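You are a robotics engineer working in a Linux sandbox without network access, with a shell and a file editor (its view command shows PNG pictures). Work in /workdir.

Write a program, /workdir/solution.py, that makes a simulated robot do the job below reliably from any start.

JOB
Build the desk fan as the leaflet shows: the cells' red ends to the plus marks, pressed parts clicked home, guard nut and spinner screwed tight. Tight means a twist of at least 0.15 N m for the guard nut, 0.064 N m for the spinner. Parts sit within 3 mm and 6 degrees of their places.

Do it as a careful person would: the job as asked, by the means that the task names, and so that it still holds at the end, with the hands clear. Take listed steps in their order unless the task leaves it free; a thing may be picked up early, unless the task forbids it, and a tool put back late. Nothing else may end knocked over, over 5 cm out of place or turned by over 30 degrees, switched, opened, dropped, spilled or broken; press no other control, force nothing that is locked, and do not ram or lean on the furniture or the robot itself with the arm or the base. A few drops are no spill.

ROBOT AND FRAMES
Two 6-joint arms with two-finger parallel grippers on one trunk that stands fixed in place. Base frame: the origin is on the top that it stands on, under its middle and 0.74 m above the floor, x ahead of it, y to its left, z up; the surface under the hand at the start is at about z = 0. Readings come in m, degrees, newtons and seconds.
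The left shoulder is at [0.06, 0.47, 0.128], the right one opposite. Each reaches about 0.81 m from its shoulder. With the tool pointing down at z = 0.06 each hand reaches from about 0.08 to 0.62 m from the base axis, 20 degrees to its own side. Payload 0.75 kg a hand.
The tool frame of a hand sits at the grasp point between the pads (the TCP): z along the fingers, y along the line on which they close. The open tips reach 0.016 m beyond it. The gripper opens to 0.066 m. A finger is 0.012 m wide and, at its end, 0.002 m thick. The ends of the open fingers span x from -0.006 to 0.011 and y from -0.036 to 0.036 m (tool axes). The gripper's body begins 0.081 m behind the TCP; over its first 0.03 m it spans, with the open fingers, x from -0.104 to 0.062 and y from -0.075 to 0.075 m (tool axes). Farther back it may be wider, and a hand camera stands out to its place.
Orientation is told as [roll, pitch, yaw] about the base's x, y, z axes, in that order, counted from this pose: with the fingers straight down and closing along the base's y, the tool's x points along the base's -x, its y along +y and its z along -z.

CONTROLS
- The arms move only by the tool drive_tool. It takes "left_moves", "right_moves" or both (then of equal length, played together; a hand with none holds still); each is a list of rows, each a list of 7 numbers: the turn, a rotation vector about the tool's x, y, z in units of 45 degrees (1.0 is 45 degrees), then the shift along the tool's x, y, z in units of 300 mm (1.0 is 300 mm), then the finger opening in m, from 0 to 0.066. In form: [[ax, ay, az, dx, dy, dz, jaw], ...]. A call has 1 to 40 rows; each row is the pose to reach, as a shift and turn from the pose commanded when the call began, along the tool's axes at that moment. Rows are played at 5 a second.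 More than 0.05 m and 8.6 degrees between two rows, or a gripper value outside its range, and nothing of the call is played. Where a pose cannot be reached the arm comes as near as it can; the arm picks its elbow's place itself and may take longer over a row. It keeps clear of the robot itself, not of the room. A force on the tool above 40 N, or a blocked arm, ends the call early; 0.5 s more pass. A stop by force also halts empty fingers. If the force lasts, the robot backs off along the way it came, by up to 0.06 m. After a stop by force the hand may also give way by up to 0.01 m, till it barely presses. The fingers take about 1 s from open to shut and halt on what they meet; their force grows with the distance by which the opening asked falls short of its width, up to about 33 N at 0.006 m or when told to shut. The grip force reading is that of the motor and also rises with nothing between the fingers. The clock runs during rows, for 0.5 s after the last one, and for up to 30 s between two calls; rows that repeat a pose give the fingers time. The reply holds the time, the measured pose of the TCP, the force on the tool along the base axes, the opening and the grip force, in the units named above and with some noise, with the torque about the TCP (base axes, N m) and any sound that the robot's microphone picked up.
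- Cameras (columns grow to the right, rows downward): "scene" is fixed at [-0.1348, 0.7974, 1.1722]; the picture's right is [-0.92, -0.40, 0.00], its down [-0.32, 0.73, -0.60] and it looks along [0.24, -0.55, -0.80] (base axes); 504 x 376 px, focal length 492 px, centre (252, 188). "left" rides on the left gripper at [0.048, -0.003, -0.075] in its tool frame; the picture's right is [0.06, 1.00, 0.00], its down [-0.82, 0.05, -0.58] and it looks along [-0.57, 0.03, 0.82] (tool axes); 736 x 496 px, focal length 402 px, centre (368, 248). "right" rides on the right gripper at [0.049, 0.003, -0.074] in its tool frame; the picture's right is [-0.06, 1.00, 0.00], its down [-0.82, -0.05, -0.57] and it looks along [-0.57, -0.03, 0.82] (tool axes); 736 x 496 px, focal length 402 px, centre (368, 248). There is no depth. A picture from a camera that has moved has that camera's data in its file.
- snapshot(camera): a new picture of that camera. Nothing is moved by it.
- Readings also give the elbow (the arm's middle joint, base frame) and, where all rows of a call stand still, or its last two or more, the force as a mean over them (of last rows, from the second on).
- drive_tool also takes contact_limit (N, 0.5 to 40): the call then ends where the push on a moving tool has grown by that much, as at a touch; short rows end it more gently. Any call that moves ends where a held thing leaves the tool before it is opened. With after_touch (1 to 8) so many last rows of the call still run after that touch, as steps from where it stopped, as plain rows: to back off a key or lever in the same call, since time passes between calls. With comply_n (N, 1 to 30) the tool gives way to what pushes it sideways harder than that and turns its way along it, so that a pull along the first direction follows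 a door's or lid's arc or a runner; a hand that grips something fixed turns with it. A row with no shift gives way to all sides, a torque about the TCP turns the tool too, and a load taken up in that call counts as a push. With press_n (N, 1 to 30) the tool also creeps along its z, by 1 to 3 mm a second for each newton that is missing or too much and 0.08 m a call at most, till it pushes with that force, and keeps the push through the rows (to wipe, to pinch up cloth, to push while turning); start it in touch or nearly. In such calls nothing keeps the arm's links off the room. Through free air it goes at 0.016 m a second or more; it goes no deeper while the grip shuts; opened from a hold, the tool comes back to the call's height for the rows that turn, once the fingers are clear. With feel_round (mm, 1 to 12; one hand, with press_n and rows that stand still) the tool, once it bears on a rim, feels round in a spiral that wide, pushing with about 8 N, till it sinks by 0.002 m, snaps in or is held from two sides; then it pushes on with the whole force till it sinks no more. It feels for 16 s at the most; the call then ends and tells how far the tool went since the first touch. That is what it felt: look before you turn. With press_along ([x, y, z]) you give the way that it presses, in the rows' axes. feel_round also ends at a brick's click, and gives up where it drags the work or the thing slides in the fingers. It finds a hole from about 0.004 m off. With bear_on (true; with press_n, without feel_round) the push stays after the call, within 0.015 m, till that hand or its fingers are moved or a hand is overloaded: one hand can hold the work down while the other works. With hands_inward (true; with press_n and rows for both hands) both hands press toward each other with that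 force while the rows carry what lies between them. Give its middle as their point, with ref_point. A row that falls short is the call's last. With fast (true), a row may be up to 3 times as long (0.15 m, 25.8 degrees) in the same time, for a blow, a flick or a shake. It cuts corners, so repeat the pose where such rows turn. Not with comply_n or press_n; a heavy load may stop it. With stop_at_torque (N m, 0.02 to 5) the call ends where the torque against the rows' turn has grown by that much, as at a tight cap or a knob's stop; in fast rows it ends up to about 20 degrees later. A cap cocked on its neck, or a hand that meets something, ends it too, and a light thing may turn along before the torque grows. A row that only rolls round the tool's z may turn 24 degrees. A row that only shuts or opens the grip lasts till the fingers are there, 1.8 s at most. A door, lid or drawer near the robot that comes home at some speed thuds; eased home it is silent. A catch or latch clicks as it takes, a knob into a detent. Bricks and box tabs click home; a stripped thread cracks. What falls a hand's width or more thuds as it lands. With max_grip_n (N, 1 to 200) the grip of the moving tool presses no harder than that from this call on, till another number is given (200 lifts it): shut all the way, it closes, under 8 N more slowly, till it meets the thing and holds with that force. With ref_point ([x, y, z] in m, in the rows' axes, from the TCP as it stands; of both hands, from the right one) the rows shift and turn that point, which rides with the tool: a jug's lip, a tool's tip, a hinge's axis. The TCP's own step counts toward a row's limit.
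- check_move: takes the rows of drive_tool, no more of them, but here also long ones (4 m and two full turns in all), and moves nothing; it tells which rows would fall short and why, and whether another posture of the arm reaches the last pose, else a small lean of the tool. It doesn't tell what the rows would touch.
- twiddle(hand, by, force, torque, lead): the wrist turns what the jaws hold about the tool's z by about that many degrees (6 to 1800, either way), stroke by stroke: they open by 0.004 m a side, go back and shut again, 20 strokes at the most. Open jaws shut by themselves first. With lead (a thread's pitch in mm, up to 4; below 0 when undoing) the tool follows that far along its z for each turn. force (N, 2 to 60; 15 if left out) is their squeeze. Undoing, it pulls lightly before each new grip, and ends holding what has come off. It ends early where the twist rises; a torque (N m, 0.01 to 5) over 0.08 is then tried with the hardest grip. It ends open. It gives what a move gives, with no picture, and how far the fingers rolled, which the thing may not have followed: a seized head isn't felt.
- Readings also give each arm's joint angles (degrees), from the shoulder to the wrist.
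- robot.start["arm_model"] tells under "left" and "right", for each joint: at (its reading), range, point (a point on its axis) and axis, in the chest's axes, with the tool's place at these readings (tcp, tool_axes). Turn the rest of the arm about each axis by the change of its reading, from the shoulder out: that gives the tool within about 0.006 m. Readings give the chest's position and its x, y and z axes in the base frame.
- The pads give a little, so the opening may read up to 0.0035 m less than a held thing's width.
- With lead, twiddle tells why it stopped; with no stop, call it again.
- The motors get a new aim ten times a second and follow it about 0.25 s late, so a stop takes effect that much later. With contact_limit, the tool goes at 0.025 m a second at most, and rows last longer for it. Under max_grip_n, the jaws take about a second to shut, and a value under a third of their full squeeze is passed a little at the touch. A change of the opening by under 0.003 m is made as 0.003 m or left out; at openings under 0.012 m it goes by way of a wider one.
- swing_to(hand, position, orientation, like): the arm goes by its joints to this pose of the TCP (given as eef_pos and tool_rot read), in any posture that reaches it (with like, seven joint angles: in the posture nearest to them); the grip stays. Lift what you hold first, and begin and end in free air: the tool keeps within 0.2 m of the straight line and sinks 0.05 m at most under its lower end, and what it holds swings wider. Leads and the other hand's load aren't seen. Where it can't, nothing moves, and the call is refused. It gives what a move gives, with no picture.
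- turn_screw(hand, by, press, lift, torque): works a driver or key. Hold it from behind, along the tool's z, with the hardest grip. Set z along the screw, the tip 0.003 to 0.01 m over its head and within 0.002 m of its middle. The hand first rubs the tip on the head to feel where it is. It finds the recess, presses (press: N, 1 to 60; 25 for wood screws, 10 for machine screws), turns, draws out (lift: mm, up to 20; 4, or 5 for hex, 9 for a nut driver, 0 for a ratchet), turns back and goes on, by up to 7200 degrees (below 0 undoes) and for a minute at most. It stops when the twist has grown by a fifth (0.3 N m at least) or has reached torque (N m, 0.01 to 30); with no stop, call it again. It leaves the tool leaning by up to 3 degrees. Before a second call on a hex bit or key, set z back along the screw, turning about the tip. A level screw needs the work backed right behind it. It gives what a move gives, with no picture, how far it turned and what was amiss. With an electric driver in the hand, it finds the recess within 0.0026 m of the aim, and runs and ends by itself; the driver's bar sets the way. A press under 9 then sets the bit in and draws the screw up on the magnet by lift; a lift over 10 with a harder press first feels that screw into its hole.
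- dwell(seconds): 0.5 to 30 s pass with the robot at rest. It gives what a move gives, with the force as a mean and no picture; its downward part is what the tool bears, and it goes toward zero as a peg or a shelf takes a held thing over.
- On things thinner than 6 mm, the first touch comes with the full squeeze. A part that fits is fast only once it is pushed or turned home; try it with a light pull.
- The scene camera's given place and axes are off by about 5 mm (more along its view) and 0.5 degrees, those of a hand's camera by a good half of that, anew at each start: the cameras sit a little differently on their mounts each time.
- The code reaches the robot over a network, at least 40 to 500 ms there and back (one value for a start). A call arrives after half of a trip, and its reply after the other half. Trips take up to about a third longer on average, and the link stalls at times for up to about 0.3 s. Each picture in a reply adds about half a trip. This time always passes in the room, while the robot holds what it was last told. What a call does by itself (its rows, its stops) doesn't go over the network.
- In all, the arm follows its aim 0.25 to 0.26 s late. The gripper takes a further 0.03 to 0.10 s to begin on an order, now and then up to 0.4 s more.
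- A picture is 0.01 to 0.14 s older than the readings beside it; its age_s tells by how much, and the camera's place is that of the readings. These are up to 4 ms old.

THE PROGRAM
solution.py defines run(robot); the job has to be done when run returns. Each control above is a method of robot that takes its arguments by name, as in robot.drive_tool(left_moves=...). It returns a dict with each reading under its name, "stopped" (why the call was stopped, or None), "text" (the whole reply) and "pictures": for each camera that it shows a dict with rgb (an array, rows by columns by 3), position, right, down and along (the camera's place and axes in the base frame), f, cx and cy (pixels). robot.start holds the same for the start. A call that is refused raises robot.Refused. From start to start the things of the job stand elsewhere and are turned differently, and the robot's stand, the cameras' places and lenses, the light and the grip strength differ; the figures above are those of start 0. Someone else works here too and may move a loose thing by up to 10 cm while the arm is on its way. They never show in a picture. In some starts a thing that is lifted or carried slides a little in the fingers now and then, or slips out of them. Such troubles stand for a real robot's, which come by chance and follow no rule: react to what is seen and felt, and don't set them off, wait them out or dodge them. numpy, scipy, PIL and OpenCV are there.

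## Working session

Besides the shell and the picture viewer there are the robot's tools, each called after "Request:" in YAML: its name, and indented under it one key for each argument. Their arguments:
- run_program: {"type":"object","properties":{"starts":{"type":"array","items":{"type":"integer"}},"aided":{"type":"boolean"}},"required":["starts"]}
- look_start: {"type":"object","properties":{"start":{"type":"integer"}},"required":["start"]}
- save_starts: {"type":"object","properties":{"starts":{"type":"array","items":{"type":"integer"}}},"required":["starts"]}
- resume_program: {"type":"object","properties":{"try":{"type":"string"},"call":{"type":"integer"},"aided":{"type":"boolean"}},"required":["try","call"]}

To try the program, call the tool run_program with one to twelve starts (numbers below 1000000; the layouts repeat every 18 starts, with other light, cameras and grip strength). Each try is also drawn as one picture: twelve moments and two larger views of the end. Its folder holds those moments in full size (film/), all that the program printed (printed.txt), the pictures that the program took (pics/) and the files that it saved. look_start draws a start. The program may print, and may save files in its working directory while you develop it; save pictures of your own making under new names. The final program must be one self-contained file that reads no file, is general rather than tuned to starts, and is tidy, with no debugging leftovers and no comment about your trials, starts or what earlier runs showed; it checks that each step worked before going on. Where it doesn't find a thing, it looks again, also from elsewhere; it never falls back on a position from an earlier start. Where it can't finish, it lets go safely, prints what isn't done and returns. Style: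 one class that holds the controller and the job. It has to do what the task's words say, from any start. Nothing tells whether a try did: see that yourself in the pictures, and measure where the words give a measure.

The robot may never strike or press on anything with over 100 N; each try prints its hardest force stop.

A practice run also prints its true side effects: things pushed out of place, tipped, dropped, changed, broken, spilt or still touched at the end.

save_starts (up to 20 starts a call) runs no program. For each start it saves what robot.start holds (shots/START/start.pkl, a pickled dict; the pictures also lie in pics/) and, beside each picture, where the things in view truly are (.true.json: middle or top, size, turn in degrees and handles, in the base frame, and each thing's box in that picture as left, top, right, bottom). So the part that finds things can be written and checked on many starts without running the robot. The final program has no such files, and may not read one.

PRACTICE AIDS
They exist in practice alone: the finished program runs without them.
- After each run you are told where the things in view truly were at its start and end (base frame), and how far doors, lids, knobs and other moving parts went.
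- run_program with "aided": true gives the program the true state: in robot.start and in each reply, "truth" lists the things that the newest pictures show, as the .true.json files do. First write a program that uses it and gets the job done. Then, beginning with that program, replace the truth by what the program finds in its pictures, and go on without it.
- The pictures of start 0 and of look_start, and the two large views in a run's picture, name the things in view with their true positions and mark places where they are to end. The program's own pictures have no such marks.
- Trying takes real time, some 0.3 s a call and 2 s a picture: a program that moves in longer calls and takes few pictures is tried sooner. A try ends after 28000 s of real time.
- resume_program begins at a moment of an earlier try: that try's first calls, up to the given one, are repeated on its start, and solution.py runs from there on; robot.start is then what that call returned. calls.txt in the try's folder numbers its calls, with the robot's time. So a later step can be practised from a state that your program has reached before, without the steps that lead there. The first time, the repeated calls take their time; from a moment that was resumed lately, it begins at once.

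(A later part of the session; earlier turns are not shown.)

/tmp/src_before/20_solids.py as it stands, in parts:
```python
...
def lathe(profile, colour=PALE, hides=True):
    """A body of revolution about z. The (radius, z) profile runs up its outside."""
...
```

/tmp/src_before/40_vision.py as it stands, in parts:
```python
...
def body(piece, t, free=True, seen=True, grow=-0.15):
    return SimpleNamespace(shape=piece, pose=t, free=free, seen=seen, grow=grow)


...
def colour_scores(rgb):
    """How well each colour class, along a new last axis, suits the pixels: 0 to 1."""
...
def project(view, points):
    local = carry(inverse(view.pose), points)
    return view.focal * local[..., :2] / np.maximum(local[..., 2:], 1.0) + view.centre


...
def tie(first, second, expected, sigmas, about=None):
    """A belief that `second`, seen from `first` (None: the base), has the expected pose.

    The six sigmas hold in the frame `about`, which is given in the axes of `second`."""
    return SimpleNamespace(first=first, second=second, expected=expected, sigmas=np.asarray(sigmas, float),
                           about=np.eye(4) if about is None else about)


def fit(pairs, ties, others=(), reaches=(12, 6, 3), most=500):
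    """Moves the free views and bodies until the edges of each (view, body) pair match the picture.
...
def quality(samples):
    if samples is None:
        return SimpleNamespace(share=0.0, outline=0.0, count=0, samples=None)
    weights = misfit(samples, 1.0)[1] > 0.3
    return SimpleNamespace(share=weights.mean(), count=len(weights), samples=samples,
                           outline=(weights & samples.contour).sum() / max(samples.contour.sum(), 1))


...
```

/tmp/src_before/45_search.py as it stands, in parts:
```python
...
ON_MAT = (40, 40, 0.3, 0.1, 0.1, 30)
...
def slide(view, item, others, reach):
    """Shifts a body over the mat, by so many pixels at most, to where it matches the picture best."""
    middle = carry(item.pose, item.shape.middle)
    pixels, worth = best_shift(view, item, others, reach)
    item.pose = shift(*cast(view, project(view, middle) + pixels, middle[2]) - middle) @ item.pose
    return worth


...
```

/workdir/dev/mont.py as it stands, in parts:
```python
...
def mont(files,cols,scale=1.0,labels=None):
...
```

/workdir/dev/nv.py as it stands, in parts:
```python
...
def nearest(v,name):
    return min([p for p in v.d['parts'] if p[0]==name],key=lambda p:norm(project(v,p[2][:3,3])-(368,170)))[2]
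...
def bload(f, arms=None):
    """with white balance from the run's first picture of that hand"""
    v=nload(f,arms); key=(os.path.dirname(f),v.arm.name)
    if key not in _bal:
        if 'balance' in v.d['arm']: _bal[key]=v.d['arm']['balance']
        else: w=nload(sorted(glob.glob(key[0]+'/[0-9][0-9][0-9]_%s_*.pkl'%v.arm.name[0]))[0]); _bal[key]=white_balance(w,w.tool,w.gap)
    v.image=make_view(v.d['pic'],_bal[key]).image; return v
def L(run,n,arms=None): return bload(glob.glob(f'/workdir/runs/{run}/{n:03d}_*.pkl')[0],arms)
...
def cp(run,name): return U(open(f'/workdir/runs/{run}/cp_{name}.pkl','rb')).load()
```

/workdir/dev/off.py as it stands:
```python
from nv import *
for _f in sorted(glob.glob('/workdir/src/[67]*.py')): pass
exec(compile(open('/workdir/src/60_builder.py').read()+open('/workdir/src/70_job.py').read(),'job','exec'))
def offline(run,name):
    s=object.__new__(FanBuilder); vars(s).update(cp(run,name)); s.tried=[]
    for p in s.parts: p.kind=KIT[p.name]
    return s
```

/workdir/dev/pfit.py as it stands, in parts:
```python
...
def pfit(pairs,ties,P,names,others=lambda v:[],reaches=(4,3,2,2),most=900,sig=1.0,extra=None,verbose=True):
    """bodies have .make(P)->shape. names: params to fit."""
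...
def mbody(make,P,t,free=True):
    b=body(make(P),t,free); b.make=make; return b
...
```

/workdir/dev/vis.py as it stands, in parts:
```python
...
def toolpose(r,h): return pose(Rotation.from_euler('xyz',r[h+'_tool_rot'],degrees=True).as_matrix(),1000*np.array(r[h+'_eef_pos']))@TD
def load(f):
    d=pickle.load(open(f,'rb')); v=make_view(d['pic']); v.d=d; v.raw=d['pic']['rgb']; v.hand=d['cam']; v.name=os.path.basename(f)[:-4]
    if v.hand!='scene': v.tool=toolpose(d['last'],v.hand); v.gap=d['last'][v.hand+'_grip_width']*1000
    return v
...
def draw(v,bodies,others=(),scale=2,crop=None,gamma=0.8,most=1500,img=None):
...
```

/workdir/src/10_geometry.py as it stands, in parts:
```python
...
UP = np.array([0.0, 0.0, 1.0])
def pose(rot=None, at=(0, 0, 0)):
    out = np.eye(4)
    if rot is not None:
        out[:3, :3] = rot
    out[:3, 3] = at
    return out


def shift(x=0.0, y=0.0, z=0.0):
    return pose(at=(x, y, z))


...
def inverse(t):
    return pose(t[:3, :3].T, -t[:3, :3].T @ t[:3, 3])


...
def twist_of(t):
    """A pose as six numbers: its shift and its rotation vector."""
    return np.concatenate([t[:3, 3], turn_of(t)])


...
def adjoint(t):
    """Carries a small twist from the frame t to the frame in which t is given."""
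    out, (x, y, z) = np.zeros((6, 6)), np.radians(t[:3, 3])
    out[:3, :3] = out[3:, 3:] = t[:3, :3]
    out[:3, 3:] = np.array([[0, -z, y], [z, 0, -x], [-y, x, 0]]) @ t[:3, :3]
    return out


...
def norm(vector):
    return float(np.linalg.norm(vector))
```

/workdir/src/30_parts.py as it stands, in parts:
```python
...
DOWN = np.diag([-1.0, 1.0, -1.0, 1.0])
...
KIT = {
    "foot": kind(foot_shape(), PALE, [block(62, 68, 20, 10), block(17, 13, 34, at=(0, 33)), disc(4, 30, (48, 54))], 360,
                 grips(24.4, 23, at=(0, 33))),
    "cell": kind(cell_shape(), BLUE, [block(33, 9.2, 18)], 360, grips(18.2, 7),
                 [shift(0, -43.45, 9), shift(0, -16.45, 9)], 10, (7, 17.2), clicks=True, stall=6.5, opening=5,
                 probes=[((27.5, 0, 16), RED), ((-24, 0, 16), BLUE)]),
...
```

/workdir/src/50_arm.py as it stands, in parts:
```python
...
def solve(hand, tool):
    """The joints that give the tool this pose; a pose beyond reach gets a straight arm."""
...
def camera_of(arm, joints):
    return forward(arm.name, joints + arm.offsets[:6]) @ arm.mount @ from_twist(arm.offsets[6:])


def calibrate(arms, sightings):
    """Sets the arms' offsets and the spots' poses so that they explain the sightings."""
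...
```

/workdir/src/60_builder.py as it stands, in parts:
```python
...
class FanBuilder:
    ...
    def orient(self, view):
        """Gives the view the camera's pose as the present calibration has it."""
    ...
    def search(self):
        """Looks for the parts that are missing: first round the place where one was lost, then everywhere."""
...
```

```bash
cd /workdir; grep -h "choose" runs/02[48]_*/dev.txt | python -c "
import sys,re
for l in sys.stdin:
    m=re.search(r'q \[(.*?)\]',l)
    if m:
        q=[float(x) for x in m[1].split()]
        if q[2]<72 or q[2]>145: print(l[l.index('choose'):].strip())
"; cd dev; python - <<'E'
from nv import *
R=[]
for f in glob.glob('/workdir/runs/02[48]*/log.pkl'):
    for n,name,kw,r in pickle.load(open(f,'rb')):
        if name=='drive_tool':
            h='left' if 'left_moves' in kw else 'right'
            if len(kw[h+'_moves'])>5: R.append((solve(h,toolpose(r,h))[2],norm(r[h+'_ft_force'])))
R=np.array(R)
for a in range(20,170,10):
    s=R[(R[:,0]>=a)&(R[:,0]<a+10),1]
    if len(s): print(a,len(s),np.percentile(s,[50,90,100]))
E
```

```text
choose foot [367.   73.7   0. ] left lean 0 gap 44 score 13.6 q [-50.  39.  67.   0.  74.  40.]
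choose foot [367.   73.6   0. ] left lean 0 gap 44 score 13.6 q [-50.  39.  67.   0.  74.  40.]
choose foot [366.9  73.7   0. ] left lean 0 gap 44 score 13.6 q [-50.  39.  67.   0.  74.  40.]
choose foot [367.1  73.9   0. ] left lean 0 gap 44 score 13.6 q [-50.  39.  67.   0.  74.  40.]
choose foot [367.2  74.1   0. ] left lean 0 gap 44 score 13.6 q [-50.  39.  67.   0.  74.  40.]
choose foot [367.  74.   0.] left lean 0 gap 44 score 13.6 q [-50.  39.  67.   0.  74.  40.]
choose foot [367.1  73.9   0. ] left lean 0 gap 44 score 13.6 q [-50.  39.  67.   0.  74.  40.]
choose foot [366.9  74.    0. ] left lean 0 gap 44 score 13.6 q [-50.  39.  67.   0.  74.  40.]
choose foot [359.9  81.6   0. ] left lean 0 gap 44 score 13.6 q [-49.  37.  71.   0.  72.  37.]
choose foot [359.5  81.2   0. ] left lean 0 gap 44 score 13.6 q [-50.  37.  71.   0.  72.  37.]
choose foot [359.4  81.2   0. ] left lean 0 gap 44 score 13.6 q [-50.  37.  71.   0.  72.  37.]
choose foot [359.2  81.1   0. ] left lean 0 gap 44 score 13.6 q [-50.  37.  71.   0.  72.  37.]
choose foot [359.3  80.9   0. ] left lean 0 gap 44 score 13.6 q [-50.  37.  71.   0.  72.  37.]
choose foot [359.4  81.2   0. ] left lean 0 gap 44 score 13.6 q [-50.  37.  71.   0.  72.  37.]
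choose foot [359.3  81.3   0. ] left lean 0 gap 44 score 13.6 q [-50.  37.  71.   0.  72.  37.]
choose foot [359.6  81.4   0. ] left lean 0 gap 44 score 13.6 q [-50.  37.  71.   0.  72.  37.]
choose cell [ 72.6 120.8   0. ] right lean 10 gap 38 score 11.5 q [89. 48. 54.  0. 68. -1.]
choose lid [ 85.3 273.1   0. ] left lean 0 gap 66 score 9.0 q [-82. -14. 148.   0.  46. -47.]
choose knob [224.5 355.7   0. ] left lean 0 gap 42 score 14.0 q [-35. -13. 148.   0.  45.  -5.]
choose pod [445.3 103.    0. ] left lean 0 gap 66 score 12.7 q [-44.  41.  62.   0.  77.  30.]
choose lid [101.1 284.6   0. ] left lean 0 gap 66 score 9.3 q [-78. -16. 149.   0.  47.  19.]
choose cap [ 547.1 -201.3    0. ] right lean 0 gap 58 score 14.0 q [29. 49. 53.  0. 78.  2.]
choose cell [221.1 497.8   0. ] left lean 0 gap 38 score 13.4 q [ 11. -21. 155.   0.  47. -61.]
choose cell [218.4 499.    0. ] left lean 0 gap 38 score 13.4 q [ 11. -22. 155.   0.  47. -61.]
choose cell [218.6 498.7   0. ] left lean 0 gap 38 score 13.4 q [ 11. -22. 155.   0.  47. -61.]
choose cell [218.5 498.9   0. ] left lean 0 gap 38 score 13.4 q [ 11. -22. 155.   0.  47. -61.]
choose cell [218.7 499.    0. ] left lean 0 gap 38 score 13.4 q [ 11. -22. 155.   0.  47. -61.]
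choose cell [218.6 498.8   0. ] left lean 0 gap 38 score 13.4 q [ 11. -22. 155.   0.  47. -61.]
choose cell [218.5 498.8   0. ] left lean 0 gap 38 score 13.4 q [ 11. -22. 155.   0.  47. -61.]
choose cell [218.6 498.7   0. ] left lean 0 gap 38 score 13.4 q [ 11. -22. 155.   0.  47. -61.]
choose spinner [ 566.  -280.5    0. ] right lean 0 gap 42 score 13.9 q [21. 45. 60.  0. 75.  5.]
choose cap [138.5 -81.1  -0. ] left lean 0 gap 58 score 14.0 q [-82.  49.  52.   0.  79.   5.]
choose cap [139.2 -81.6   0. ] left lean 0 gap 58 score 14.0 q [-82.  49.  52.   0.  79.  -2.]
choose cap [138.7 -81.3   0. ] left lean 0 gap 58 score 14.0 q [-82.  49.  52.   0.  79.  -1.]
choose cap [138.9 -81.2   0. ] left lean 0 gap 58 score 13.9 q [-82.  49.  52.   0.  79.   8.]
choose cap [138.8 -81.2   0. ] left lean 0 gap 58 score 14.0 q [-82.  49.  52.   0.  79.  -2.]
choose cap [139.4 -81.5   0. ] left lean 0 gap 58 score 13.8 q [-82.  49.  52.   0.  79.  16.]
choose cap [139.1 -81.7   0. ] left lean 0 gap 58 score 13.9 q [-82.  49.  52.   0.  79.   6.]
choose cap [138.9 -82.    0. ] left lean 0 gap 58 score 14.0 q [-82.  49.  52.   0.  79.  -1.]
choose cell [ 93.1 350.    0. ] left lean 20 gap 38 score 4.3 q [-71. -11. 149.  -2.  62.  -5.]
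choose lid [154.5 319.    0. ] left lean 0 gap 66 score 9.3 q [-58. -18. 151.   0.  47. -21.]
choose knob [250.  405.9   0. ] left lean 0 gap 42 score 14.0 q [-19. -13. 148.   0.  45.   4.]
choose cap [101.2  13.7   0. ] right lean 20 gap 50 score 5.3 q [84. 50. 52.  2. 97.  5.]
choose cell [279.4  13.9   0. ] right lean 0 gap 38 score 13.8 q [ 66.  42.  64.   0.  73. -24.]
choose nut [232.5 -45.    0. ] left lean 0 gap 58 score 14.0 q [-71.  45.  59.   0.  76.  -4.]
choose foot [431.4  84.    0. ] left lean 0 gap 44 score 13.6 q [-43.  47.  52.   0.  81.  36.]
choose lid [254.3 436.6   0. ] left lean 0 gap 66 score 9.2 q [ -9. -15. 148.   0.  46. -33.]
choose pod [ 624.4 -209.8    0. ] right lean 20 gap 66 score 7.9 q [26. 46. 55. -5. 59. 14.]
choose nut [ 119.9 -100.     0. ] left lean 0 gap 58 score 14.0 q [-84.  54.  42.   0.  83.   3.]
choose front guard [ 455.  -107.6    0. ] right lean 0 gap 58 score 13.5 q [ 43.  42.  60.   0.  78. -49.]
choose foot [406.   23.8   0. ] left lean 10 gap 44 score 11.0 q [-47.  50.  47.  -8.  77.  52.]
choose cell [161.1 -81.9   0. ] left lean 0 gap 38 score 13.6 q [-79.  50.  50.   0.  80. -42.]
choose nut [ 570.9 -253.9    0. ] right lean 0 gap 58 score 13.5 q [ 23.  48.  54.   0.  78. -48.]
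choose foot [328.7  14.1   0. ] right lean 0 gap 44 score 13.5 q [59. 40. 65.  0. 75. 53.]
choose cell [139.1 -80.6   0. ] left lean 0 gap 38 score 13.5 q [-82.  48.  53.   0.  79. -47.]
choose yoke [ 44.  -99.4   0. ] left lean 10 gap 42 score 10.7 q [-88.  53.  42. -10.  86. -80.]
choose spinner [ 219.8 -453.8    0. ] right lean 0 gap 42 score 14.0 q [  6. -21. 155.   0.  47.   4.]
choose clip [ 163.4 -378.5    0. ] right lean 10 gap 35 score 11.0 q [ 42. -17. 153.  -0.  55.  -0.]
choose foot [440.2   0.7   0. ] right lean 20 gap 44 score 8.5 q [ 44.  52.  45.  14.  69. -46.]
choose cell [221.4 498.    0. ] left lean 0 gap 30 score 11.4 q [ 11. -21. 154.   0.  47. -62.]
choose cell [219.9 499.    0. ] left lean 20 gap 38 score 8.7 q [ 29. -10. 147. -16.  58. -33.] met 5
choose lid [432.6  76.4   0. ] left lean 0 gap 66 score 8.9 q [-47.  45.  60.   0.  76.  58.]
choose knob [239.4 381.3   0. ] left lean 0 gap 42 score 14.0 q [-26. -13. 148.   0.  45.  -4.]
choose nut [ 605.8 -236.     0. ] right lean 10 gap 58 score 10.5 q [ 21.  51.  49.   7.  73. -41.]
choose clip [ 555.3 -227.7    0. ] right lean 0 gap 35 score 14.0 q [26. 47. 55.  0. 78. -2.]
20 8 [20.59 27.66 28.31]
30 64 [15.08 24.73 30.02]
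40 74 [11.84 20.06 27.67]
50 208 [ 9.94 17.2  26.41]
60 361 [ 8.17 14.62 26.08]
70 141 [ 4.77 10.81 15.68]
80 150 [ 4.06  9.93 14.04]
90 112 [3.86 7.96 9.83]
100 140 [ 3.47  7.19 10.19]
110 123 [ 3.73 10.84 12.67]
120 211 [10.04 11.73 13.17]
130 34 [3.89 6.   8.82]
140 48 [3.61 6.41 8.28]
150 3 [4.74 5.71 5.95]
```

```bash
cd /workdir; grep -E "sight cap|choose cap|held.*gap 3[5-8]" runs/028_start241/dev.txt | cut -c1-130 | head -14; sed -n '/===== cap0/,$p' runs/028_start229/dev.txt | cut -c1-150 | head -22; cat dev/show.py
```

```text
[28 t64 r1422 p12] choose cap [220.4  10.9   0. ] left lean 0 gap 58 score 14.0 q [-71.  34.  81.   0.  66.  -0.]
[31 t75 r1428 p13]   sight cap 0.85 0.88 261  [ 1.4  1.8 12.7]
[33 t79 r1430 p14]   sight cap 0.17 0.15 283 BAD [ 0.2  1.  13.6]
[33 t79 r1431 p14]   sight cap 0.31 0.22 282 BAD [  0.    1.6 -11.1]
[59 t126 r1466 p20] choose cap [220.8  12.8   0. ] left lean 0 gap 58 score 14.0 q [-71.  33.  81.   0.  65.   4.]
[61 t131 r1469 p21]   sight cap 0.87 0.90 262  [ 0.8  0.2 15.6]
[63 t135 r1471 p22]   sight cap 0.24 0.13 282 BAD [-0.7  1.5  2.3]
[63 t135 r1471 p22]   sight cap 0.27 0.16 282 BAD [-0.7  1.5  2.5]
[67 t142 r1476 p23] choose cap [221.1  13.2   0. ] right lean 0 gap 58 score 13.9 q [72. 38. 73.  0. 69. -8.]
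[70 t153 r1482 p24]   sight cap 0.77 0.96 260  [-0.3 -1.5  7.7]
[72 t156 r1484 p25]   sight cap 0.84 0.99 285  [-0.3  0.3 10.8]
[83 t175 r1498 p26]   held 0.85 227 [-1.2  0.   1.5  0.1 -0.1  0. ] gap 36.8
[85 t179 r1502 p27]   held 0.85 227 [ 0. -0.  0.  0.  0.  0.] gap 36.8
[93 t193 r1515 p28]   sight cap 0.82 0.99 280  [ 0.1 -0.7 -9.6]
[976 t2150 r3624 p132] ===== cap0
[976 t2150 r3624 p132] choose cap [ 430.6 -316.5    0. ] right lean 0 gap 58 score 14.0 q [ 22.  20. 105.   0.  55.   4.]
[979 t2159 r3630 p133]   sight cap 0.33 0.46 264 BAD [0.  0.2 8.2]
[979 t2159 r3630 p133]   sight cap 0.33 0.46 264 BAD [0.  0.2 8.2]
   SETBACK the cap is not where it was
[979 t2159 r3630 p133] RECOVER after the cap is not where it was False
[983 t2166 r3635 p134] stock ['cap'] [('cap', array([ 431., -318.,    0.]))]
[983 t2166 r3635 p134] choose cap [ 431.4 -317.8    0. ] right lean 0 gap 58 score 14.0 q [ 22.  20. 105.   0.  55.   3.]
[985 t2170 r3638 p135]   sight cap 0.75 0.97 264  [-0.3 -0.2  6.2]
[987 t2174 r3640 p136]   sight cap 0.82 0.98 284  [-0.1  0.3  8.7]
   #998 drive_tool {'stopped': 'stopped in row 4 (right hand): the held thing left the tool; the commanded pose is now the measured one'}
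   SETBACK the cap slipped out of the fingers
[1000 t2197 r3653 p136] RECOVER after the cap slipped out of the fingers True
[1004 t2203 r3658 p137] stock ['cap'] [('cap', array([ 430., -318.,    0.]))]
[1004 t2203 r3658 p137] choose cap [ 430.5 -318.5    0. ] right lean 0 gap 58 score 14.0 q [ 22.  20. 105.   0.  55.   3.]
[1006 t2207 r3661 p138]   sight cap 0.73 0.97 264  [ -0.8  -0.1 -13. ]
[1008 t2211 r3664 p139]   sight cap 0.81 0.98 283  [ 0.1 -0.2 -8.8]
[1018 t2227 r3673 p140]   held 0.82 227 [-1.2  0.   3.  -0.4  0.6 -0. ] gap 36.4
[1020 t2233 r3679 p141]   held 0.77 226 [-0.  0.  0. -0.  0.  0.] gap 36.4
[1020 t2233 r3679 p141]   fan  foot 0.45/150 knob 0.42/64 back  0.73/207 front 0.84/350 clip 0.78/130 clip 0.75/127 [-0.1  0.1 -0.3  0.3]
[1026 t2243 r3687 p142]   held 0.73 227 [-0. -0.  0. -0. -0.  0.] gap 36.4
[1026 t2243 r3688 p142]   fan  foot 0.45/150 knob 0.57/60 back  0.71/215 front 0.80/350 clip 0.75/130 clip 0.76/125 [-0.1  0.3  0.1  0.1]
import sys,pickle,glob,cv2,numpy as np
sys.path.insert(0,'/workdir/dev'); from mont import mont
# show.py run cols scale x0,y0,x1,y1 n1 n2 ...   (suffix r = turn upside down)
run,cols,scale=sys.argv[1],int(sys.argv[2]),float(sys.argv[3]); x0,y0,x1,y1=map(int,sys.argv[4].split(','))
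ims=[];names=[]
for n in sys.argv[5:]:
    f=glob.glob(f'/workdir/runs/{run}*/{int(n.rstrip("r")):03d}_*.pkl')[0]; im=pickle.load(open(f,'rb'))['pic']['rgb'][y0:y1,x0:x1,::-1]
    if n.endswith('r'): im=im[::-1,::-1]
    ims.append((255*(im/255.)**0.85).astype(np.uint8)); names.append(f.split('/')[-1][:-4])
cv2.imwrite('/workdir/dev/m1.png',mont(ims,cols,scale,names))
```

```bash
cd /workdir/dev; cat > t42.py <<'E'
from nv import *
ims=[]
for run,n in (('028_start241',13),('028_start241',14),('028_start241',22),('028_start229',133),('028_start229',135),('028_start229',136)):
    v=L(run,n); b=body(KIT['cap'].shape,nearest(v,'cap')); c=project(v,b.pose[:3,3]+5*UP).astype(int)
    ims.append(draw(v,[b],scale=1.5,crop=(max(c[0]-140,0),max(c[1]-110,0),max(c[0]-140,0)+280,max(c[1]-110,0)+220),most=150))
    print(run,n,v.image[c[1],c[0]],v.raw[c[1],c[0]],v.image[c[1]-20,c[0]],v.image[max(c[1]-100,3),c[0]],colour_scores(v.image[c[1],c[0]]),v.arm.balance)
cv2.imwrite('m1.png',mont(ims,3,1))
E
OMP_NUM_THREADS=1 python t42.py
```

```text
028_start241 13 [ 78.74 162.94 156.78] [ 77 163 157] [ 75.11 159.85 154.32] [31.75 77.62 56.32] [1. 0. 0. 0. 0. 1. 0. 0.] [1.02 1.   1.  ]
028_start241 14 [ 81.26 171.59 163.9 ] [ 80 173 165] [ 73.02 168.83 162.62] [39.19 86.97 62.59] [1.   0.   0.   0.   0.   1.   0.   0.07] [1.02 1.   1.  ]
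028_start241 22 [ 79.62 159.67 154.13] [ 77 159 154] [ 69.37 160.56 152.93] [31.87 74.94 53.73] [1. 0. 0. 0. 0. 1. 0. 0.] [1.02 1.   1.  ]
028_start229 133 [ 68.78 202.72 194.46] [ 70 203 188] [ 68.07 203.46 196.72] [ 39.36 107.17  75.39] [1.   0.   0.   0.   0.   1.   0.   0.02] [0.99 1.   1.04]
028_start229 135 [ 62.19 189.72 182.19] [ 63 190 176] [ 63.08 190.96 184.1 ] [34.62 97.66 68.85] [1.   0.   0.   0.   0.   1.   0.   0.01] [0.99 1.   1.04]
028_start229 136 [ 61.8  182.49 177.02] [ 62 182 171] [ 63.97 193.88 186.46] [35.98 99.43 68.78] [1. 0. 0. 0. 0. 1. 0. 0.] [0.99 1.   1.04]
```

View /workdir/dev/m1.png

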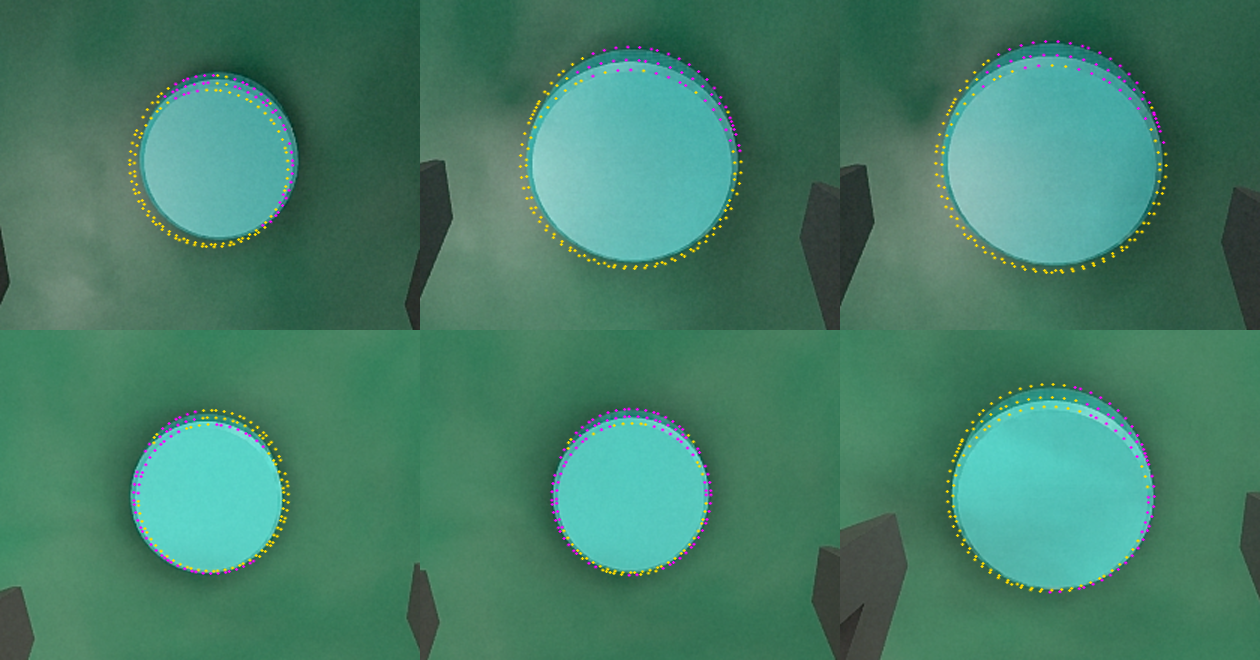

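```bash
cd /workdir/dev; cat > t43.py <<'E'
from off import *
ims=[]
for run,n in (('028_start241',14),('028_start229',133),('028_start229',136)):
    v=L(run,n); v=FanBuilder.orient(None,v); b=body(KIT['cap'].shape,nearest(v,'cap')); c=project(v,b.pose[:3,3]+5*UP).astype(int)
    print(v.sigmas, slide(v,b,[],40), twist_of(inverse(nearest(v,'cap'))@b.pose))
    for sig in (v.sigmas, v.sigmas+(0,0,3,0,0,0)):
        b2=body(b.shape,b.pose); v.pose=v.read.copy()
        f=fit([(v,b2)],[tie(None,b2,b2.pose,ON_MAT),tie(None,v,v.read,sig)],reaches=(10,6,3))[0]
        print('  ',f.share,f.outline,twist_of(inverse(v.read)@v.pose),twist_of(inverse(b.pose)@b2.pose))
        ims.append(draw(v,[b2],scale=2.5,crop=(max(c[0]-84,0),max(c[1]-84,0),max(c[0]-84,0)+168,max(c[1]-84,0)+168),most=120))
cv2.imwrite('m1.png',mont(ims[::2]+ims[1::2],3,1))
E
OMP_NUM_THREADS=1 python t43.py
```

```text
[0.86 0.69 0.75 0.15 0.13 0.16] 0.8671337127685547 [-0.13  0.55  0.    0.    0.    0.  ]
   0.30851063829787234 0.21739130434782608 [-0.    0.01 -0.02  0.02  0.    0.  ] [  0.14   1.09  -0.    -0.01  -0.   -11.12]
   0.38652482269503546 0.3695652173913043 [-0.    0.01 -0.56  0.04  0.    0.  ] [ 0.09  1.25 -0.   -0.02  0.   12.21]
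[0.61 0.72 0.64 0.14 0.13 0.14] 0.9560286839803059 [ 1.06 -0.16 -0.    0.    0.    0.  ]
   0.3333333333333333 0.4583333333333333 [-0.    0.01 -0.01  0.    0.    0.  ] [-1.04  0.35 -0.   -0.   -0.    8.22]
   0.7310606060606061 0.9833333333333333 [ 0.    0.01 -0.28 -0.   -0.   -0.  ] [-0.21 -0.6  -0.    0.    0.   11.98]
[0.61 0.72 0.65 0.14 0.13 0.14] 0.9451178868611654 [-0.16  0.55  0.    0.    0.    0.  ]
   0.8204225352112676 0.9855072463768116 [ 0.    0.02 -0.02 -0.01 -0.01 -0.01] [ 0.06 -0.27 -0.01  0.01  0.01 -8.11]
   0.8175438596491228 0.9855072463768116 [ 0.    0.02 -0.75 -0.02 -0.01 -0.01] [-0.08 -0.29 -0.01  0.    0.01 12.23]
```

View /workdir/dev/m1.png

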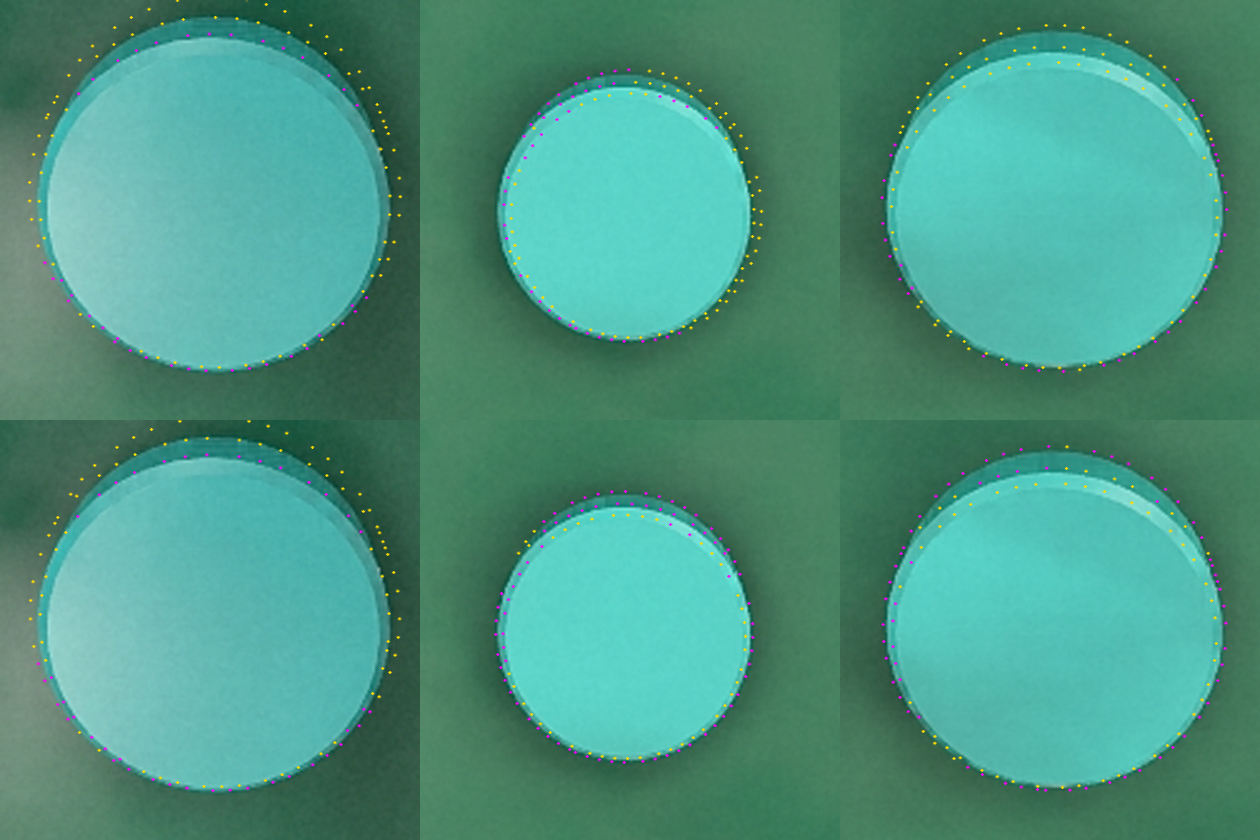

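```bash
cd /workdir/dev; cat bundle.py | head -70; sed -n 30,60p pfit.py
```

```text
from nv import *
import re, inspect
SRC=open('/workdir/src/30_parts.py').read()
NUM=r'(?<![\w.])\d+\.\d+(?![\w.])'
P={}; MAKE={}; TEXT={}
for nm in KIT:
    fn=nm.replace(' ','_')+'_shape'; a=SRC.index('def '+fn); text=SRC[a:SRC.index('\n\n\n',a)]; TEXT[nm]=text
    for x in re.findall(NUM,text): P[nm+':'+x]=float(x)
    code=re.sub(NUM,lambda m:"P['%s:%s']"%(nm,m.group(0)),text).replace('def %s()'%fn,'def _mk(P)'); g=dict(globals()); exec(code,g)
    def cached(P,f=g['_mk'],nm=nm,memo={}):
        key=(nm,)+tuple(v for k,v in P.items() if k.startswith(nm+':'))
        if key not in memo:
            if len(memo)>400: memo.clear()
            memo[key]=f(P)
        return memo[key]
    MAKE[nm]=cached
def write_back(names):
    s=open('/workdir/src/30_parts.py').read()
    for nm in names: s=s.replace(TEXT[nm],re.sub(NUM,lambda m:'%.1f'%P[nm+':'+m.group(0)] if P[nm+':'+m.group(0)]>=0 else '(%.1f)'%P[nm+':'+m.group(0)],TEXT[nm]))
    open('/workdir/src/30_parts.py','w').write(s)
if __name__=='__main__':
    arms={}
    for f in files('01[67]','?_m_*'):
        d=pickle.load(open(f,'rb')); arms.setdefault(d['arm']['name'],SimpleNamespace(**d['arm']))
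    V=[nload(f,arms) for f in files('01[67]','?_m_*')+files('009','?_foot')[:7]+files('009','?_survey')]
    parts=[SimpleNamespace(name=n,pose=T,spot=SimpleNamespace(pose=T.copy())) for n,st,T in V[0].d['parts']]
    for rnd in range(3):
        sightings=[]
        for v in V[::6]:
            reorient(v); v.mask=None; item=body(fingers_shape(v.gap),v.tool,free=False)
            if fit([(v,item)],[tie(None,v,v.read,OFFSET_SIGMAS[6:])],reaches=(6,3))[0].share>.7: sightings.append(sighting(v,item,[],None))
        for p in parts:
            mine=[v for v in V if (v.name.endswith('m_'+p.name.replace(' ','')) and norm(nearest(v,p.name)[:3,3]-p.pose[:3,3])<9) or (v.name.endswith(('foot','survey')) and p.name in('foot','back guard','front guard') and (np.abs(project(reorient(v),p.pose[:3,3])-(368,200))<(300,170)).all())]
            if not mine: continue
            b=mbody(MAKE[p.name],P,upright_(p.spot.pose) if 0 else shift(*p.spot.pose[:2,3])@rot_z(yaw_of(p.spot.pose)))
            for v in mine: reorient(v)
            ties=[tie(None,b,b.pose,(5,5,.05,.02,.02,.05 if p.name=='propeller' or not KIT[p.name].period else 5))]+[tie(None,v,v.read,SIGHT_SIGMAS) for v in mine]
            pairs=[(v,b) for v in mine]
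            fit(pairs,ties,reaches=(10,6))
            print(p.name,len(mine),end=' ')
            pfit(pairs,ties,P,[k for k in P if k.startswith(p.name+':')],reaches=(12,8,5,3) if rnd==0 and p.name=='propeller' else (5,3,2),most=500,sig=2.0,verbose=rnd==2)
            p.spot.pose=b.pose
            sightings+=[sighting(v,b,[],p.spot) for v in mine if quality(measure(v,b,[],3)).share>.6]
        calibrate(list(arms.values()),sightings)
        print('\n',[a.offsets for a in arms.values()],np.percentile([s.misfit for s in sightings],[50,90,100]))
    pickle.dump((P,arms),open('bundle.pkl','wb'))
            M=1e-4*np.eye(N+len(names)); V=np.zeros(N+len(names))
            for s in found:
                g,w=misfit(s,blur); sc=np.sqrt(w)/(1+1.5*blur); jb,jc=sensitivities(s)
                cols=[];idx=[]
                for node,j in((s.body,jb),(s.view,jc)):
                    if id(node) in slot: cols.append(j); idx+=list(range(slot[id(node)].start,slot[id(node)].stop))
                cols.append(np.einsum('kni,ni->nk',s.D,jb[:,:3])); idx+=list(range(N,N+len(names)))
                J=np.hstack(cols)*sc[:,None]; M[np.ix_(idx,idx)]+=J.T@J; V[idx]+=J.T@(g*sc)
            for t in ties:
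                between=(t.second.pose if t.first is None else inverse(t.first.pose)@t.second.pose)@t.about
                g=-twist_of(inverse(t.expected@t.about)@between)/t.sigmas; cols=[];idx=[]
                for node,j in((t.second,adjoint(inverse(t.about))),(t.first,-adjoint(inverse(between)))):
                    if id(node) in slot: cols.append(j/t.sigmas[:,None]); idx+=list(range(slot[id(node)].start,slot[id(node)].stop))
                if cols: J=np.hstack(cols); M[np.ix_(idx,idx)]+=J.T@J; V[idx]+=J.T@g
            for k,n in enumerate(names): M[N+k,N+k]+=1/sig**2; V[N+k]+=(P0[n]-P[n])/sig**2
            d=np.linalg.solve(M,V)
            for n in free: n.pose=n.pose@from_twist(d[slot[id(n)]])
            for k,n in enumerate(names): P[n]+=d[N+k]
            for s in found: s.points=s.points+np.einsum('kni,k->ni',s.D,d[N:])
    for b in bodies: b.shape=b.make(P)
    C=np.sqrt(np.diag(np.linalg.inv(M)))[N:]
    if verbose:
        print(', '.join(f'{n}={P[n]:.2f}'+(f'(±{c:.1f})' if c>0.15 else '') for n,c in zip(names,C)))
        print('share',np.round([quality(s).share for s in found],2),'rms',np.round(np.sqrt(np.mean(np.concatenate([misfit(s,1)[0][misfit(s,1)[1]>.3]**2 for s in found]))),2))
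    return found
def mbody(make,P,t,free=True):
    b=body(make(P),t,free); b.make=make; return b
def nominal_mount(start,h):
    return inverse(toolpose(start,h))@make_view(start['pictures'][h]).read
```

```bash
cd /workdir/dev; cat > t44.py <<'E'
from off import *
nm=sys.argv[1]; sort=KIT[nm]; tag=nm.replace(' ','')
def mk(P): return lathe([(0,0),(P['r']-P['b'],0),(P['r'],P['b']),(P['r'],P['h']-P['cz']),(P['r']-P['cr'],P['h']),(0,P['h'])] if P['b']>0.2 else [(0,0),(P['r'],0),(P['r'],P['h']-P['cz']),(P['r']-P['cr'],P['h']),(0,P['h'])],sort.colour)
r,h={'cap':(18.9,10.0),'knob':(11,13.8),'spinner':(11.1,16.3),'clip':(7.5,14)}[nm]
P=dict(r=r,h=h,cz=1.4,cr=1.4,b=float(sys.argv[2]) if len(sys.argv)>2 else 0)
pairs=[];ties=[]
for d in sorted(glob.glob('/workdir/runs/02[478]_*')):
    fs=sorted(glob.glob(d+'/[0-9][0-9][0-9]_?_%s0.pkl'%tag))[:2]
    if len(fs)<2: continue
    V=[FanBuilder.orient(None,bload(f)) for f in fs]
    if any(v.d['held'] for v in V): continue
    b=mbody(mk,P,nearest(V[1],nm)); 
    t=[tie(None,b,b.pose,(5,5,.1,.05,.05,.05))]+[tie(None,v,v.read,v.sigmas) for v in V]
    f=fit([(v,b) for v in V],t,reaches=(10,6,3))
    if min(x.outline for x in f)>.6: pairs+=[(v,b) for v in V]; ties+=t
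print(nm,len(pairs))
pfit(pairs,ties,P,['r','h','cz','cr']+['b']*(P['b']>0),reaches=(5,3,3,2),most=400)
print('view dz',np.round([(v.pose-v.read)[2,3] for v,b in pairs],1))
ims=[]
for v,b in pairs[1::2][:6]:
    c=project(v,b.pose[:3,3]+5*UP).astype(int); w=int(sort.radius*4.6+8); ims.append(draw(v,[b],scale=210/w,crop=(max(c[0]-w,0),max(c[1]-w,0),max(c[0]-w,0)+2*w,max(c[1]-w,0)+2*w),most=120))
cv2.imwrite('m1.png',mont(ims,3,1))
E
export OMP_NUM_THREADS=1; for n in knob spinner clip "cap 1" cap; do python t44.py $n; done
```

```text
knob 16
r=10.99, h=13.68(±0.2), cz=1.28(±0.2), cr=1.26
share [0.89 0.86 0.85 0.83 0.84 0.85 0.95 0.78 0.88 0.79 0.87 0.84 0.93 0.89 0.88 0.81] rms 0.35
view dz [-0.2 -0.1  0.   0.2  0.2  1.  -0.1  0.2 -0.2 -0.3 -0.1  0.2 -0.1 -0.1 -0.   0.1]
spinner 16
r=11.10, h=15.92(±0.2), cz=1.33(±0.2), cr=1.33
share [0.82 0.86 0.74 0.83 0.76 0.84 0.78 0.84 0.64 0.78 0.76 0.83 0.78 0.84 0.72 0.81] rms 0.39
view dz [-0.5 -0.5  0.  -0.2  0.2  0.5  0.1  0.2  0.2  0.6 -0.1  0.1 -0.2 -0.2 -0.1 -0.1]
clip 16
r=7.53, h=14.18(±0.3), cz=1.29(±0.2), cr=1.26
share [0.8  0.84 0.78 0.84 0.76 0.84 0.78 0.87 0.75 0.79 0.79 0.83 0.77 0.79 0.77 0.85] rms 0.19
view dz [-0.   0.4 -0.  -0.1 -0.1  0.   0.   0.1 -0.1  0.1  0.1  0.3 -0.1 -0.1 -0.1 -0.1]Traceback (most recent call last):
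  File "/workdir/dev/t44.py", line 12, in <module>
    b=mbody(mk,P,nearest(V[1],nm));
                 ~~~~~~~^^^^^^^^^
  File "/workdir/dev/nv.py", line 11, in nearest
    return min([p for p in v.d['parts'] if p[0]==name],key=lambda p:norm(project(v,p[2][:3,3])-(368,170)))[2]
           ~~~^^^^^^^^^^^^^^^^^^^^^^^^^^^^^^^^^^^^^^^^^^^^^^^^^^^^^^^^^^^^^^^^^^^^^^^^^^^^^^^^^^^^^^^^^^^^
ValueError: min() iterable argument is empty
Traceback (most recent call last):
  File "/workdir/dev/t44.py", line 12, in <module>
    b=mbody(mk,P,nearest(V[1],nm));
                 ~~~~~~~^^^^^^^^^
  File "/workdir/dev/nv.py", line 11, in nearest
    return min([p for p in v.d['parts'] if p[0]==name],key=lambda p:norm(project(v,p[2][:3,3])-(368,170)))[2]
           ~~~^^^^^^^^^^^^^^^^^^^^^^^^^^^^^^^^^^^^^^^^^^^^^^^^^^^^^^^^^^^^^^^^^^^^^^^^^^^^^^^^^^^^^^^^^^^^
ValueError: min() iterable argument is empty
```

```bash
cd /workdir/dev; sed -i "s/if any(v.d\['held'\] for v in V): continue/if any(v.d['held'] or nm not in [p[0] for p in v.d['parts']] for v in V): continue/" t44.py; export OMP_NUM_THREADS=1; for n in "cap 1" cap; do python t44.py $n; done
```

```text
cap 16
r=18.82, h=9.91(±0.2), cz=1.46(±0.2), cr=1.22, b=1.00(±1.0)
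share [0.74 0.79 0.7  0.83 0.86 0.82 0.83 0.89 0.75 0.8  0.61 0.73 0.77 0.78 0.71 0.77] rms 0.4
view dz [-0.4 -0.2 -0.5 -0.8  1.9  3.3 -0.7 -0.6 -0.7 -0.2 -0.3  0.1  0.4  1.  -0.8 -0.9]
cap 16
r=18.82, h=9.91(±0.2), cz=1.46(±0.2), cr=1.22
share [0.74 0.79 0.69 0.83 0.86 0.82 0.83 0.89 0.75 0.8  0.61 0.73 0.77 0.78 0.71 0.78] rms 0.4
view dz [-0.4 -0.2 -0.5 -0.8  1.8  3.3 -0.7 -0.6 -0.7 -0.2 -0.3  0.1  0.4  1.  -0.8 -0.9]
```

```bash
cd /workdir; python - <<'E'
import re,glob,collections
import numpy as np
for f in sorted(glob.glob('runs/028_*/dev.txt')+glob.glob('runs/024_start2[12][0479]/dev.txt')):
    out=[];cur=None
    for l in open(f):
        m=re.search(r'choose ([a-z ]+) \[.*?\] (\w+) lean (\d+)',l)
        if m: cur=m[1][:4]+':'+m[2][0]
        m=re.search(r'held [\d.]+ \d+ \[(.*?)\]',l)
        if m and cur:
            v=[float(x) for x in m[1].split()]; out.append('%s%.1f'%(cur,v[2])); cur=None
        if 'calib' in l: out.append('|')
    if out: print(f[5:17],' '.join(out))
E
grep calib runs/028_start241/dev.txt | cut -c1-250
```

```text
024_start217 lid:l0.4
024_start219 spin:r0.1 foot:l1.0 | cell:l0.3 cell:l1.1 lid:l0.6 knob:l0.6 yoke:r1.1 pod:l1.4 back:l1.1 nut:r-0.7 prop:l-0.1 spin:r0.1 fron:r2.1 clip:r0.0 clip:r1.2 cap:r1.7
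024_start220 cell:l1.5 foot:l1.6 | cell:l1.9 cell:l1.3 cell:l-1.7 lid:l1.6 knob:l1.7 yoke:r0.7 pod:r0.4 back:l0.8 nut:r0.2 prop:l-0.1 spin:r0.7 fron:r0.0 clip:r-0.5 clip:r-0.5 cap:r-0.0
024_start224 cell:r-0.3 foot:l1.2 | cell:r-0.4 cell:l3.6 cell:l-2.1 cell:l-1.2 lid:l0.6 knob:l0.9 yoke:r0.1 pod:r0.1 back:l1.2 nut:r0.6 prop:l1.4 spin:r0.5 fron:r0.2 clip:r-0.4 clip:r-0.1 cap:r1.2
028_start226 cell:r-0.5 nut:l2.3 foot:l0.4 | cell:r0.0 cell:l-0.3 lid:l-0.1 knob:l0.6 yoke:l0.3 pod:r2.6 back:l0.5 nut:l1.9 prop:l0.2 spin:r1.9 fron:r2.1 clip:r-0.1 clip:r0.2 cap:r1.5
028_start229 cell:l0.3 foot:l0.9 | cell:l-0.1 cell:l-2.1 cell:l-0.0 lid:l0.5 knob:l0.9 yoke:r0.4 pod:r-0.2 back:l1.0 nut:r3.2 prop:l0.7 spin:r1.1 fron:r2.5 clip:r0.2 clip:r1.0 cap:r3.0
028_start231 cell:l0.6 foot:r-0.5 | cell:l0.1 cell:l0.3 lid:l0.4 knob:l0.6 yoke:l0.9 pod:r0.8 back:l0.6 nut:r0.3 prop:l0.4 spin:r0.4 fron:r1.8 clip:r-0.1 clip:r-0.3 cap:r3.2
028_start232 lid:r1.8 foot:r1.1
028_start239 yoke:l1.1 foot:l1.3 | cell:l0.5 cell:l-0.3 lid:l0.2 knob:l0.7 yoke:r0.8 pod:r0.3 pod:r0.7 back:l0.7 nut:r0.6 prop:l-0.0 prop:l0.0 spin:r0.6 fron:r0.6 clip:r-0.3 clip:r-0.3 cap:r0.9
028_start241 knob:l2.1 cap:r1.5 foot:l1.9 | cell:l1.5 cell:l-0.4
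[135 t301 r1599 p41] calib [ 1.8 -0.4 -0.3 -4.3 -0.8 -2.   3.5  0.9  3.1  0.3  0.1 -0. ] [ 1.3  0.   0.  -3.2 -3.   4.4  0.2 -0.8  4.4 -0.  -0.3  0.4] 78.34
```

```bash
cd /workdir/dev; cat > t45.py <<'E'
from off import *
from bundle import P,MAKE,write_back
for nm in sys.argv[1:]:
    sort=KIT[nm]; tag=nm.replace(' ','')
    pairs=[];ties=[]
    for d in sorted(glob.glob('/workdir/runs/02[48]_*')):
        if d.endswith('223'): continue
        fs=sorted(glob.glob(d+'/[0-9][0-9][0-9]_?_%s0.pkl'%tag))[:2]
        if len(fs)<2: continue
        V=[FanBuilder.orient(None,bload(f)) for f in fs]
        if any(v.d['held'] or nm not in [p[0] for p in v.d['parts']] for v in V): continue
        b=mbody(MAKE[nm],P,nearest(V[1],nm))
        t=[tie(None,b,b.pose,(5,5,.1,.05,.05,5 if sort.period else .05))]+[tie(None,v,v.read,v.sigmas) for v in V]
        f=fit([(v,b) for v in V],t,reaches=(10,6,3))
        if min(x.outline for x in f)>.6: pairs+=[(v,b) for v in V]; ties+=t
    names=[k for k in P if k.startswith(nm+':')]
    f=pfit(pairs,ties,P,names,reaches=(4,3,2),most=400,verbose=False,sig=0.7)
    print(nm,len(pairs),'share %.2f'%np.mean([quality(s).share for s in f]),' '.join('%s>%.2f'%(k.split(':')[1],P[k]) for k in names if abs(P[k]-float(k.split(':')[1]))>0.12),'dz',np.round(np.mean([(v.pose-v.read)[2,3] for v,b in pairs]),2),flush=True)
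E
export OMP_NUM_THREADS=1; (python t45.py cell lid yoke nut cap knob clip spinner > /tmp/a.txt &  python t45.py pod "front guard" "back guard" > /tmp/b.txt; wait); cat /tmp/a.txt /tmp/b.txt
```

```text
cell 18 share 0.88 31.4>31.27 31.8>31.55 6.3>7.61 dz 0.03
lid 12 share 1.00 4.6>3.85 18.0>18.24 dz 0.09
yoke 14 share 0.92 14.8>15.02 45.7>45.35 58.6>58.22 dz 0.04
nut 14 share 0.90 11.4>11.23 11.0>10.49 9.7>9.34 dz -0.08
cap 12 share 0.76 19.1>18.88 10.2>9.77 dz 0.01
knob 14 share 0.86 13.8>13.67 dz 0.02
clip 14 share 0.80 14.0>14.15 dz 0.02
spinner 14 share 0.79 16.3>15.95 dz 0.0
pod 14 share 0.78 22.3>22.98 8.5>8.93 43.5>43.34 11.0>10.58 46.3>45.21 58.3>58.01 87.4>87.14 dz 0.08
front guard 14 share 0.90 62.9>62.39 66.1>65.62 19.0>18.87 35.3>34.73 40.6>39.82 23.9>23.65 4.0>3.29 dz 0.02
back guard 14 share 0.94 27.0>26.71 31.7>30.86 35.2>34.84 43.7>43.26 62.7>62.90 15.6>14.70 2.7>1.86 dz -0.01
```

```bash
cd /workdir/dev; cat > t46.py <<'E'
from off import *
import copy
def soften(s,px):
    S=np.zeros(6); S[2]=px*s.relative[2,3]**2/402/s.size
    sp=adjoint(inverse(s.relative))*S; K=np.linalg.inv(np.eye(6)+s.known@sp@sp.T); s.known,s.pull=K@s.known,K@s.pull
out={}
for d in sorted(glob.glob('/workdir/runs/028_*/cp_cell0.pkl')+glob.glob('/workdir/runs/024_*/cp_cell0.pkl')):
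    run=d.split('/')[-2]
    if run.endswith('223'): continue
    base=cp(run,'cell0'); early=cp(run,'place_foot'); n=len(early['sightings'])
    size={}
    for p in early['parts']:
        for i,s in enumerate(early['sightings']):
            if s.spot is p.spot: size[i]=2*KIT[p.name].radius*.85
    def zs(arms): return [[(camera_of(a,solve(a.name,shift(x,a.side*y,30)@DOWN)))[2,3] for x,y in((240,0),(400,250),(200,250))] for a in arms]
    def cal(px,upto,only=False):
        c=copy.deepcopy(dict(arms=base['arms'],s=base['sightings'][:upto]))
        for i,s in enumerate(c['s']):
            if i in size and px: s.size=size[i]; soften(s,px)
        calibrate(c['arms'],c['s']); return np.array(zs(c['arms']))
    ref=cal(30,None)
    for px in (0,1,3,30):
        out.setdefault(('survey',px),[]).append(cal(px,n)-ref); out.setdefault(('all',px),[]).append(cal(px,None)-ref)
for k,v in sorted(out.items()): v=np.array(v); print(k,'mean',v.mean((0,1)),'sd',v.std((0,1)),'worst',np.abs(v).max())
E
OMP_NUM_THREADS=1 python t46.py
```

```text
('all', 0) mean [-0.38 -0.32 -0.26] sd [0.77 0.63 0.46] worst 1.785188083599735
('all', 1) mean [-0.17 -0.14 -0.11] sd [0.45 0.36 0.26] worst 1.1223408442766214
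('all', 3) mean [-0.03 -0.03 -0.02] sd [0.11 0.09 0.06] worst 0.3058348118546519
('all', 30) mean [0. 0. 0.] sd [0. 0. 0.] worst 0.0
('survey', 0) mean [-0.44 -0.4  -0.36] sd [1.19 0.93 0.61] worst 2.903974649782228
('survey', 1) mean [-0.27 -0.24 -0.2 ] sd [0.97 0.74 0.46] worst 3.041795706855382
('survey', 3) mean [-0.1  -0.09 -0.09] sd [0.85 0.64 0.39] worst 3.0442393857164944
('survey', 30) mean [-0.05 -0.06 -0.06] sd [0.85 0.64 0.39] worst 3.0412976846201047
```

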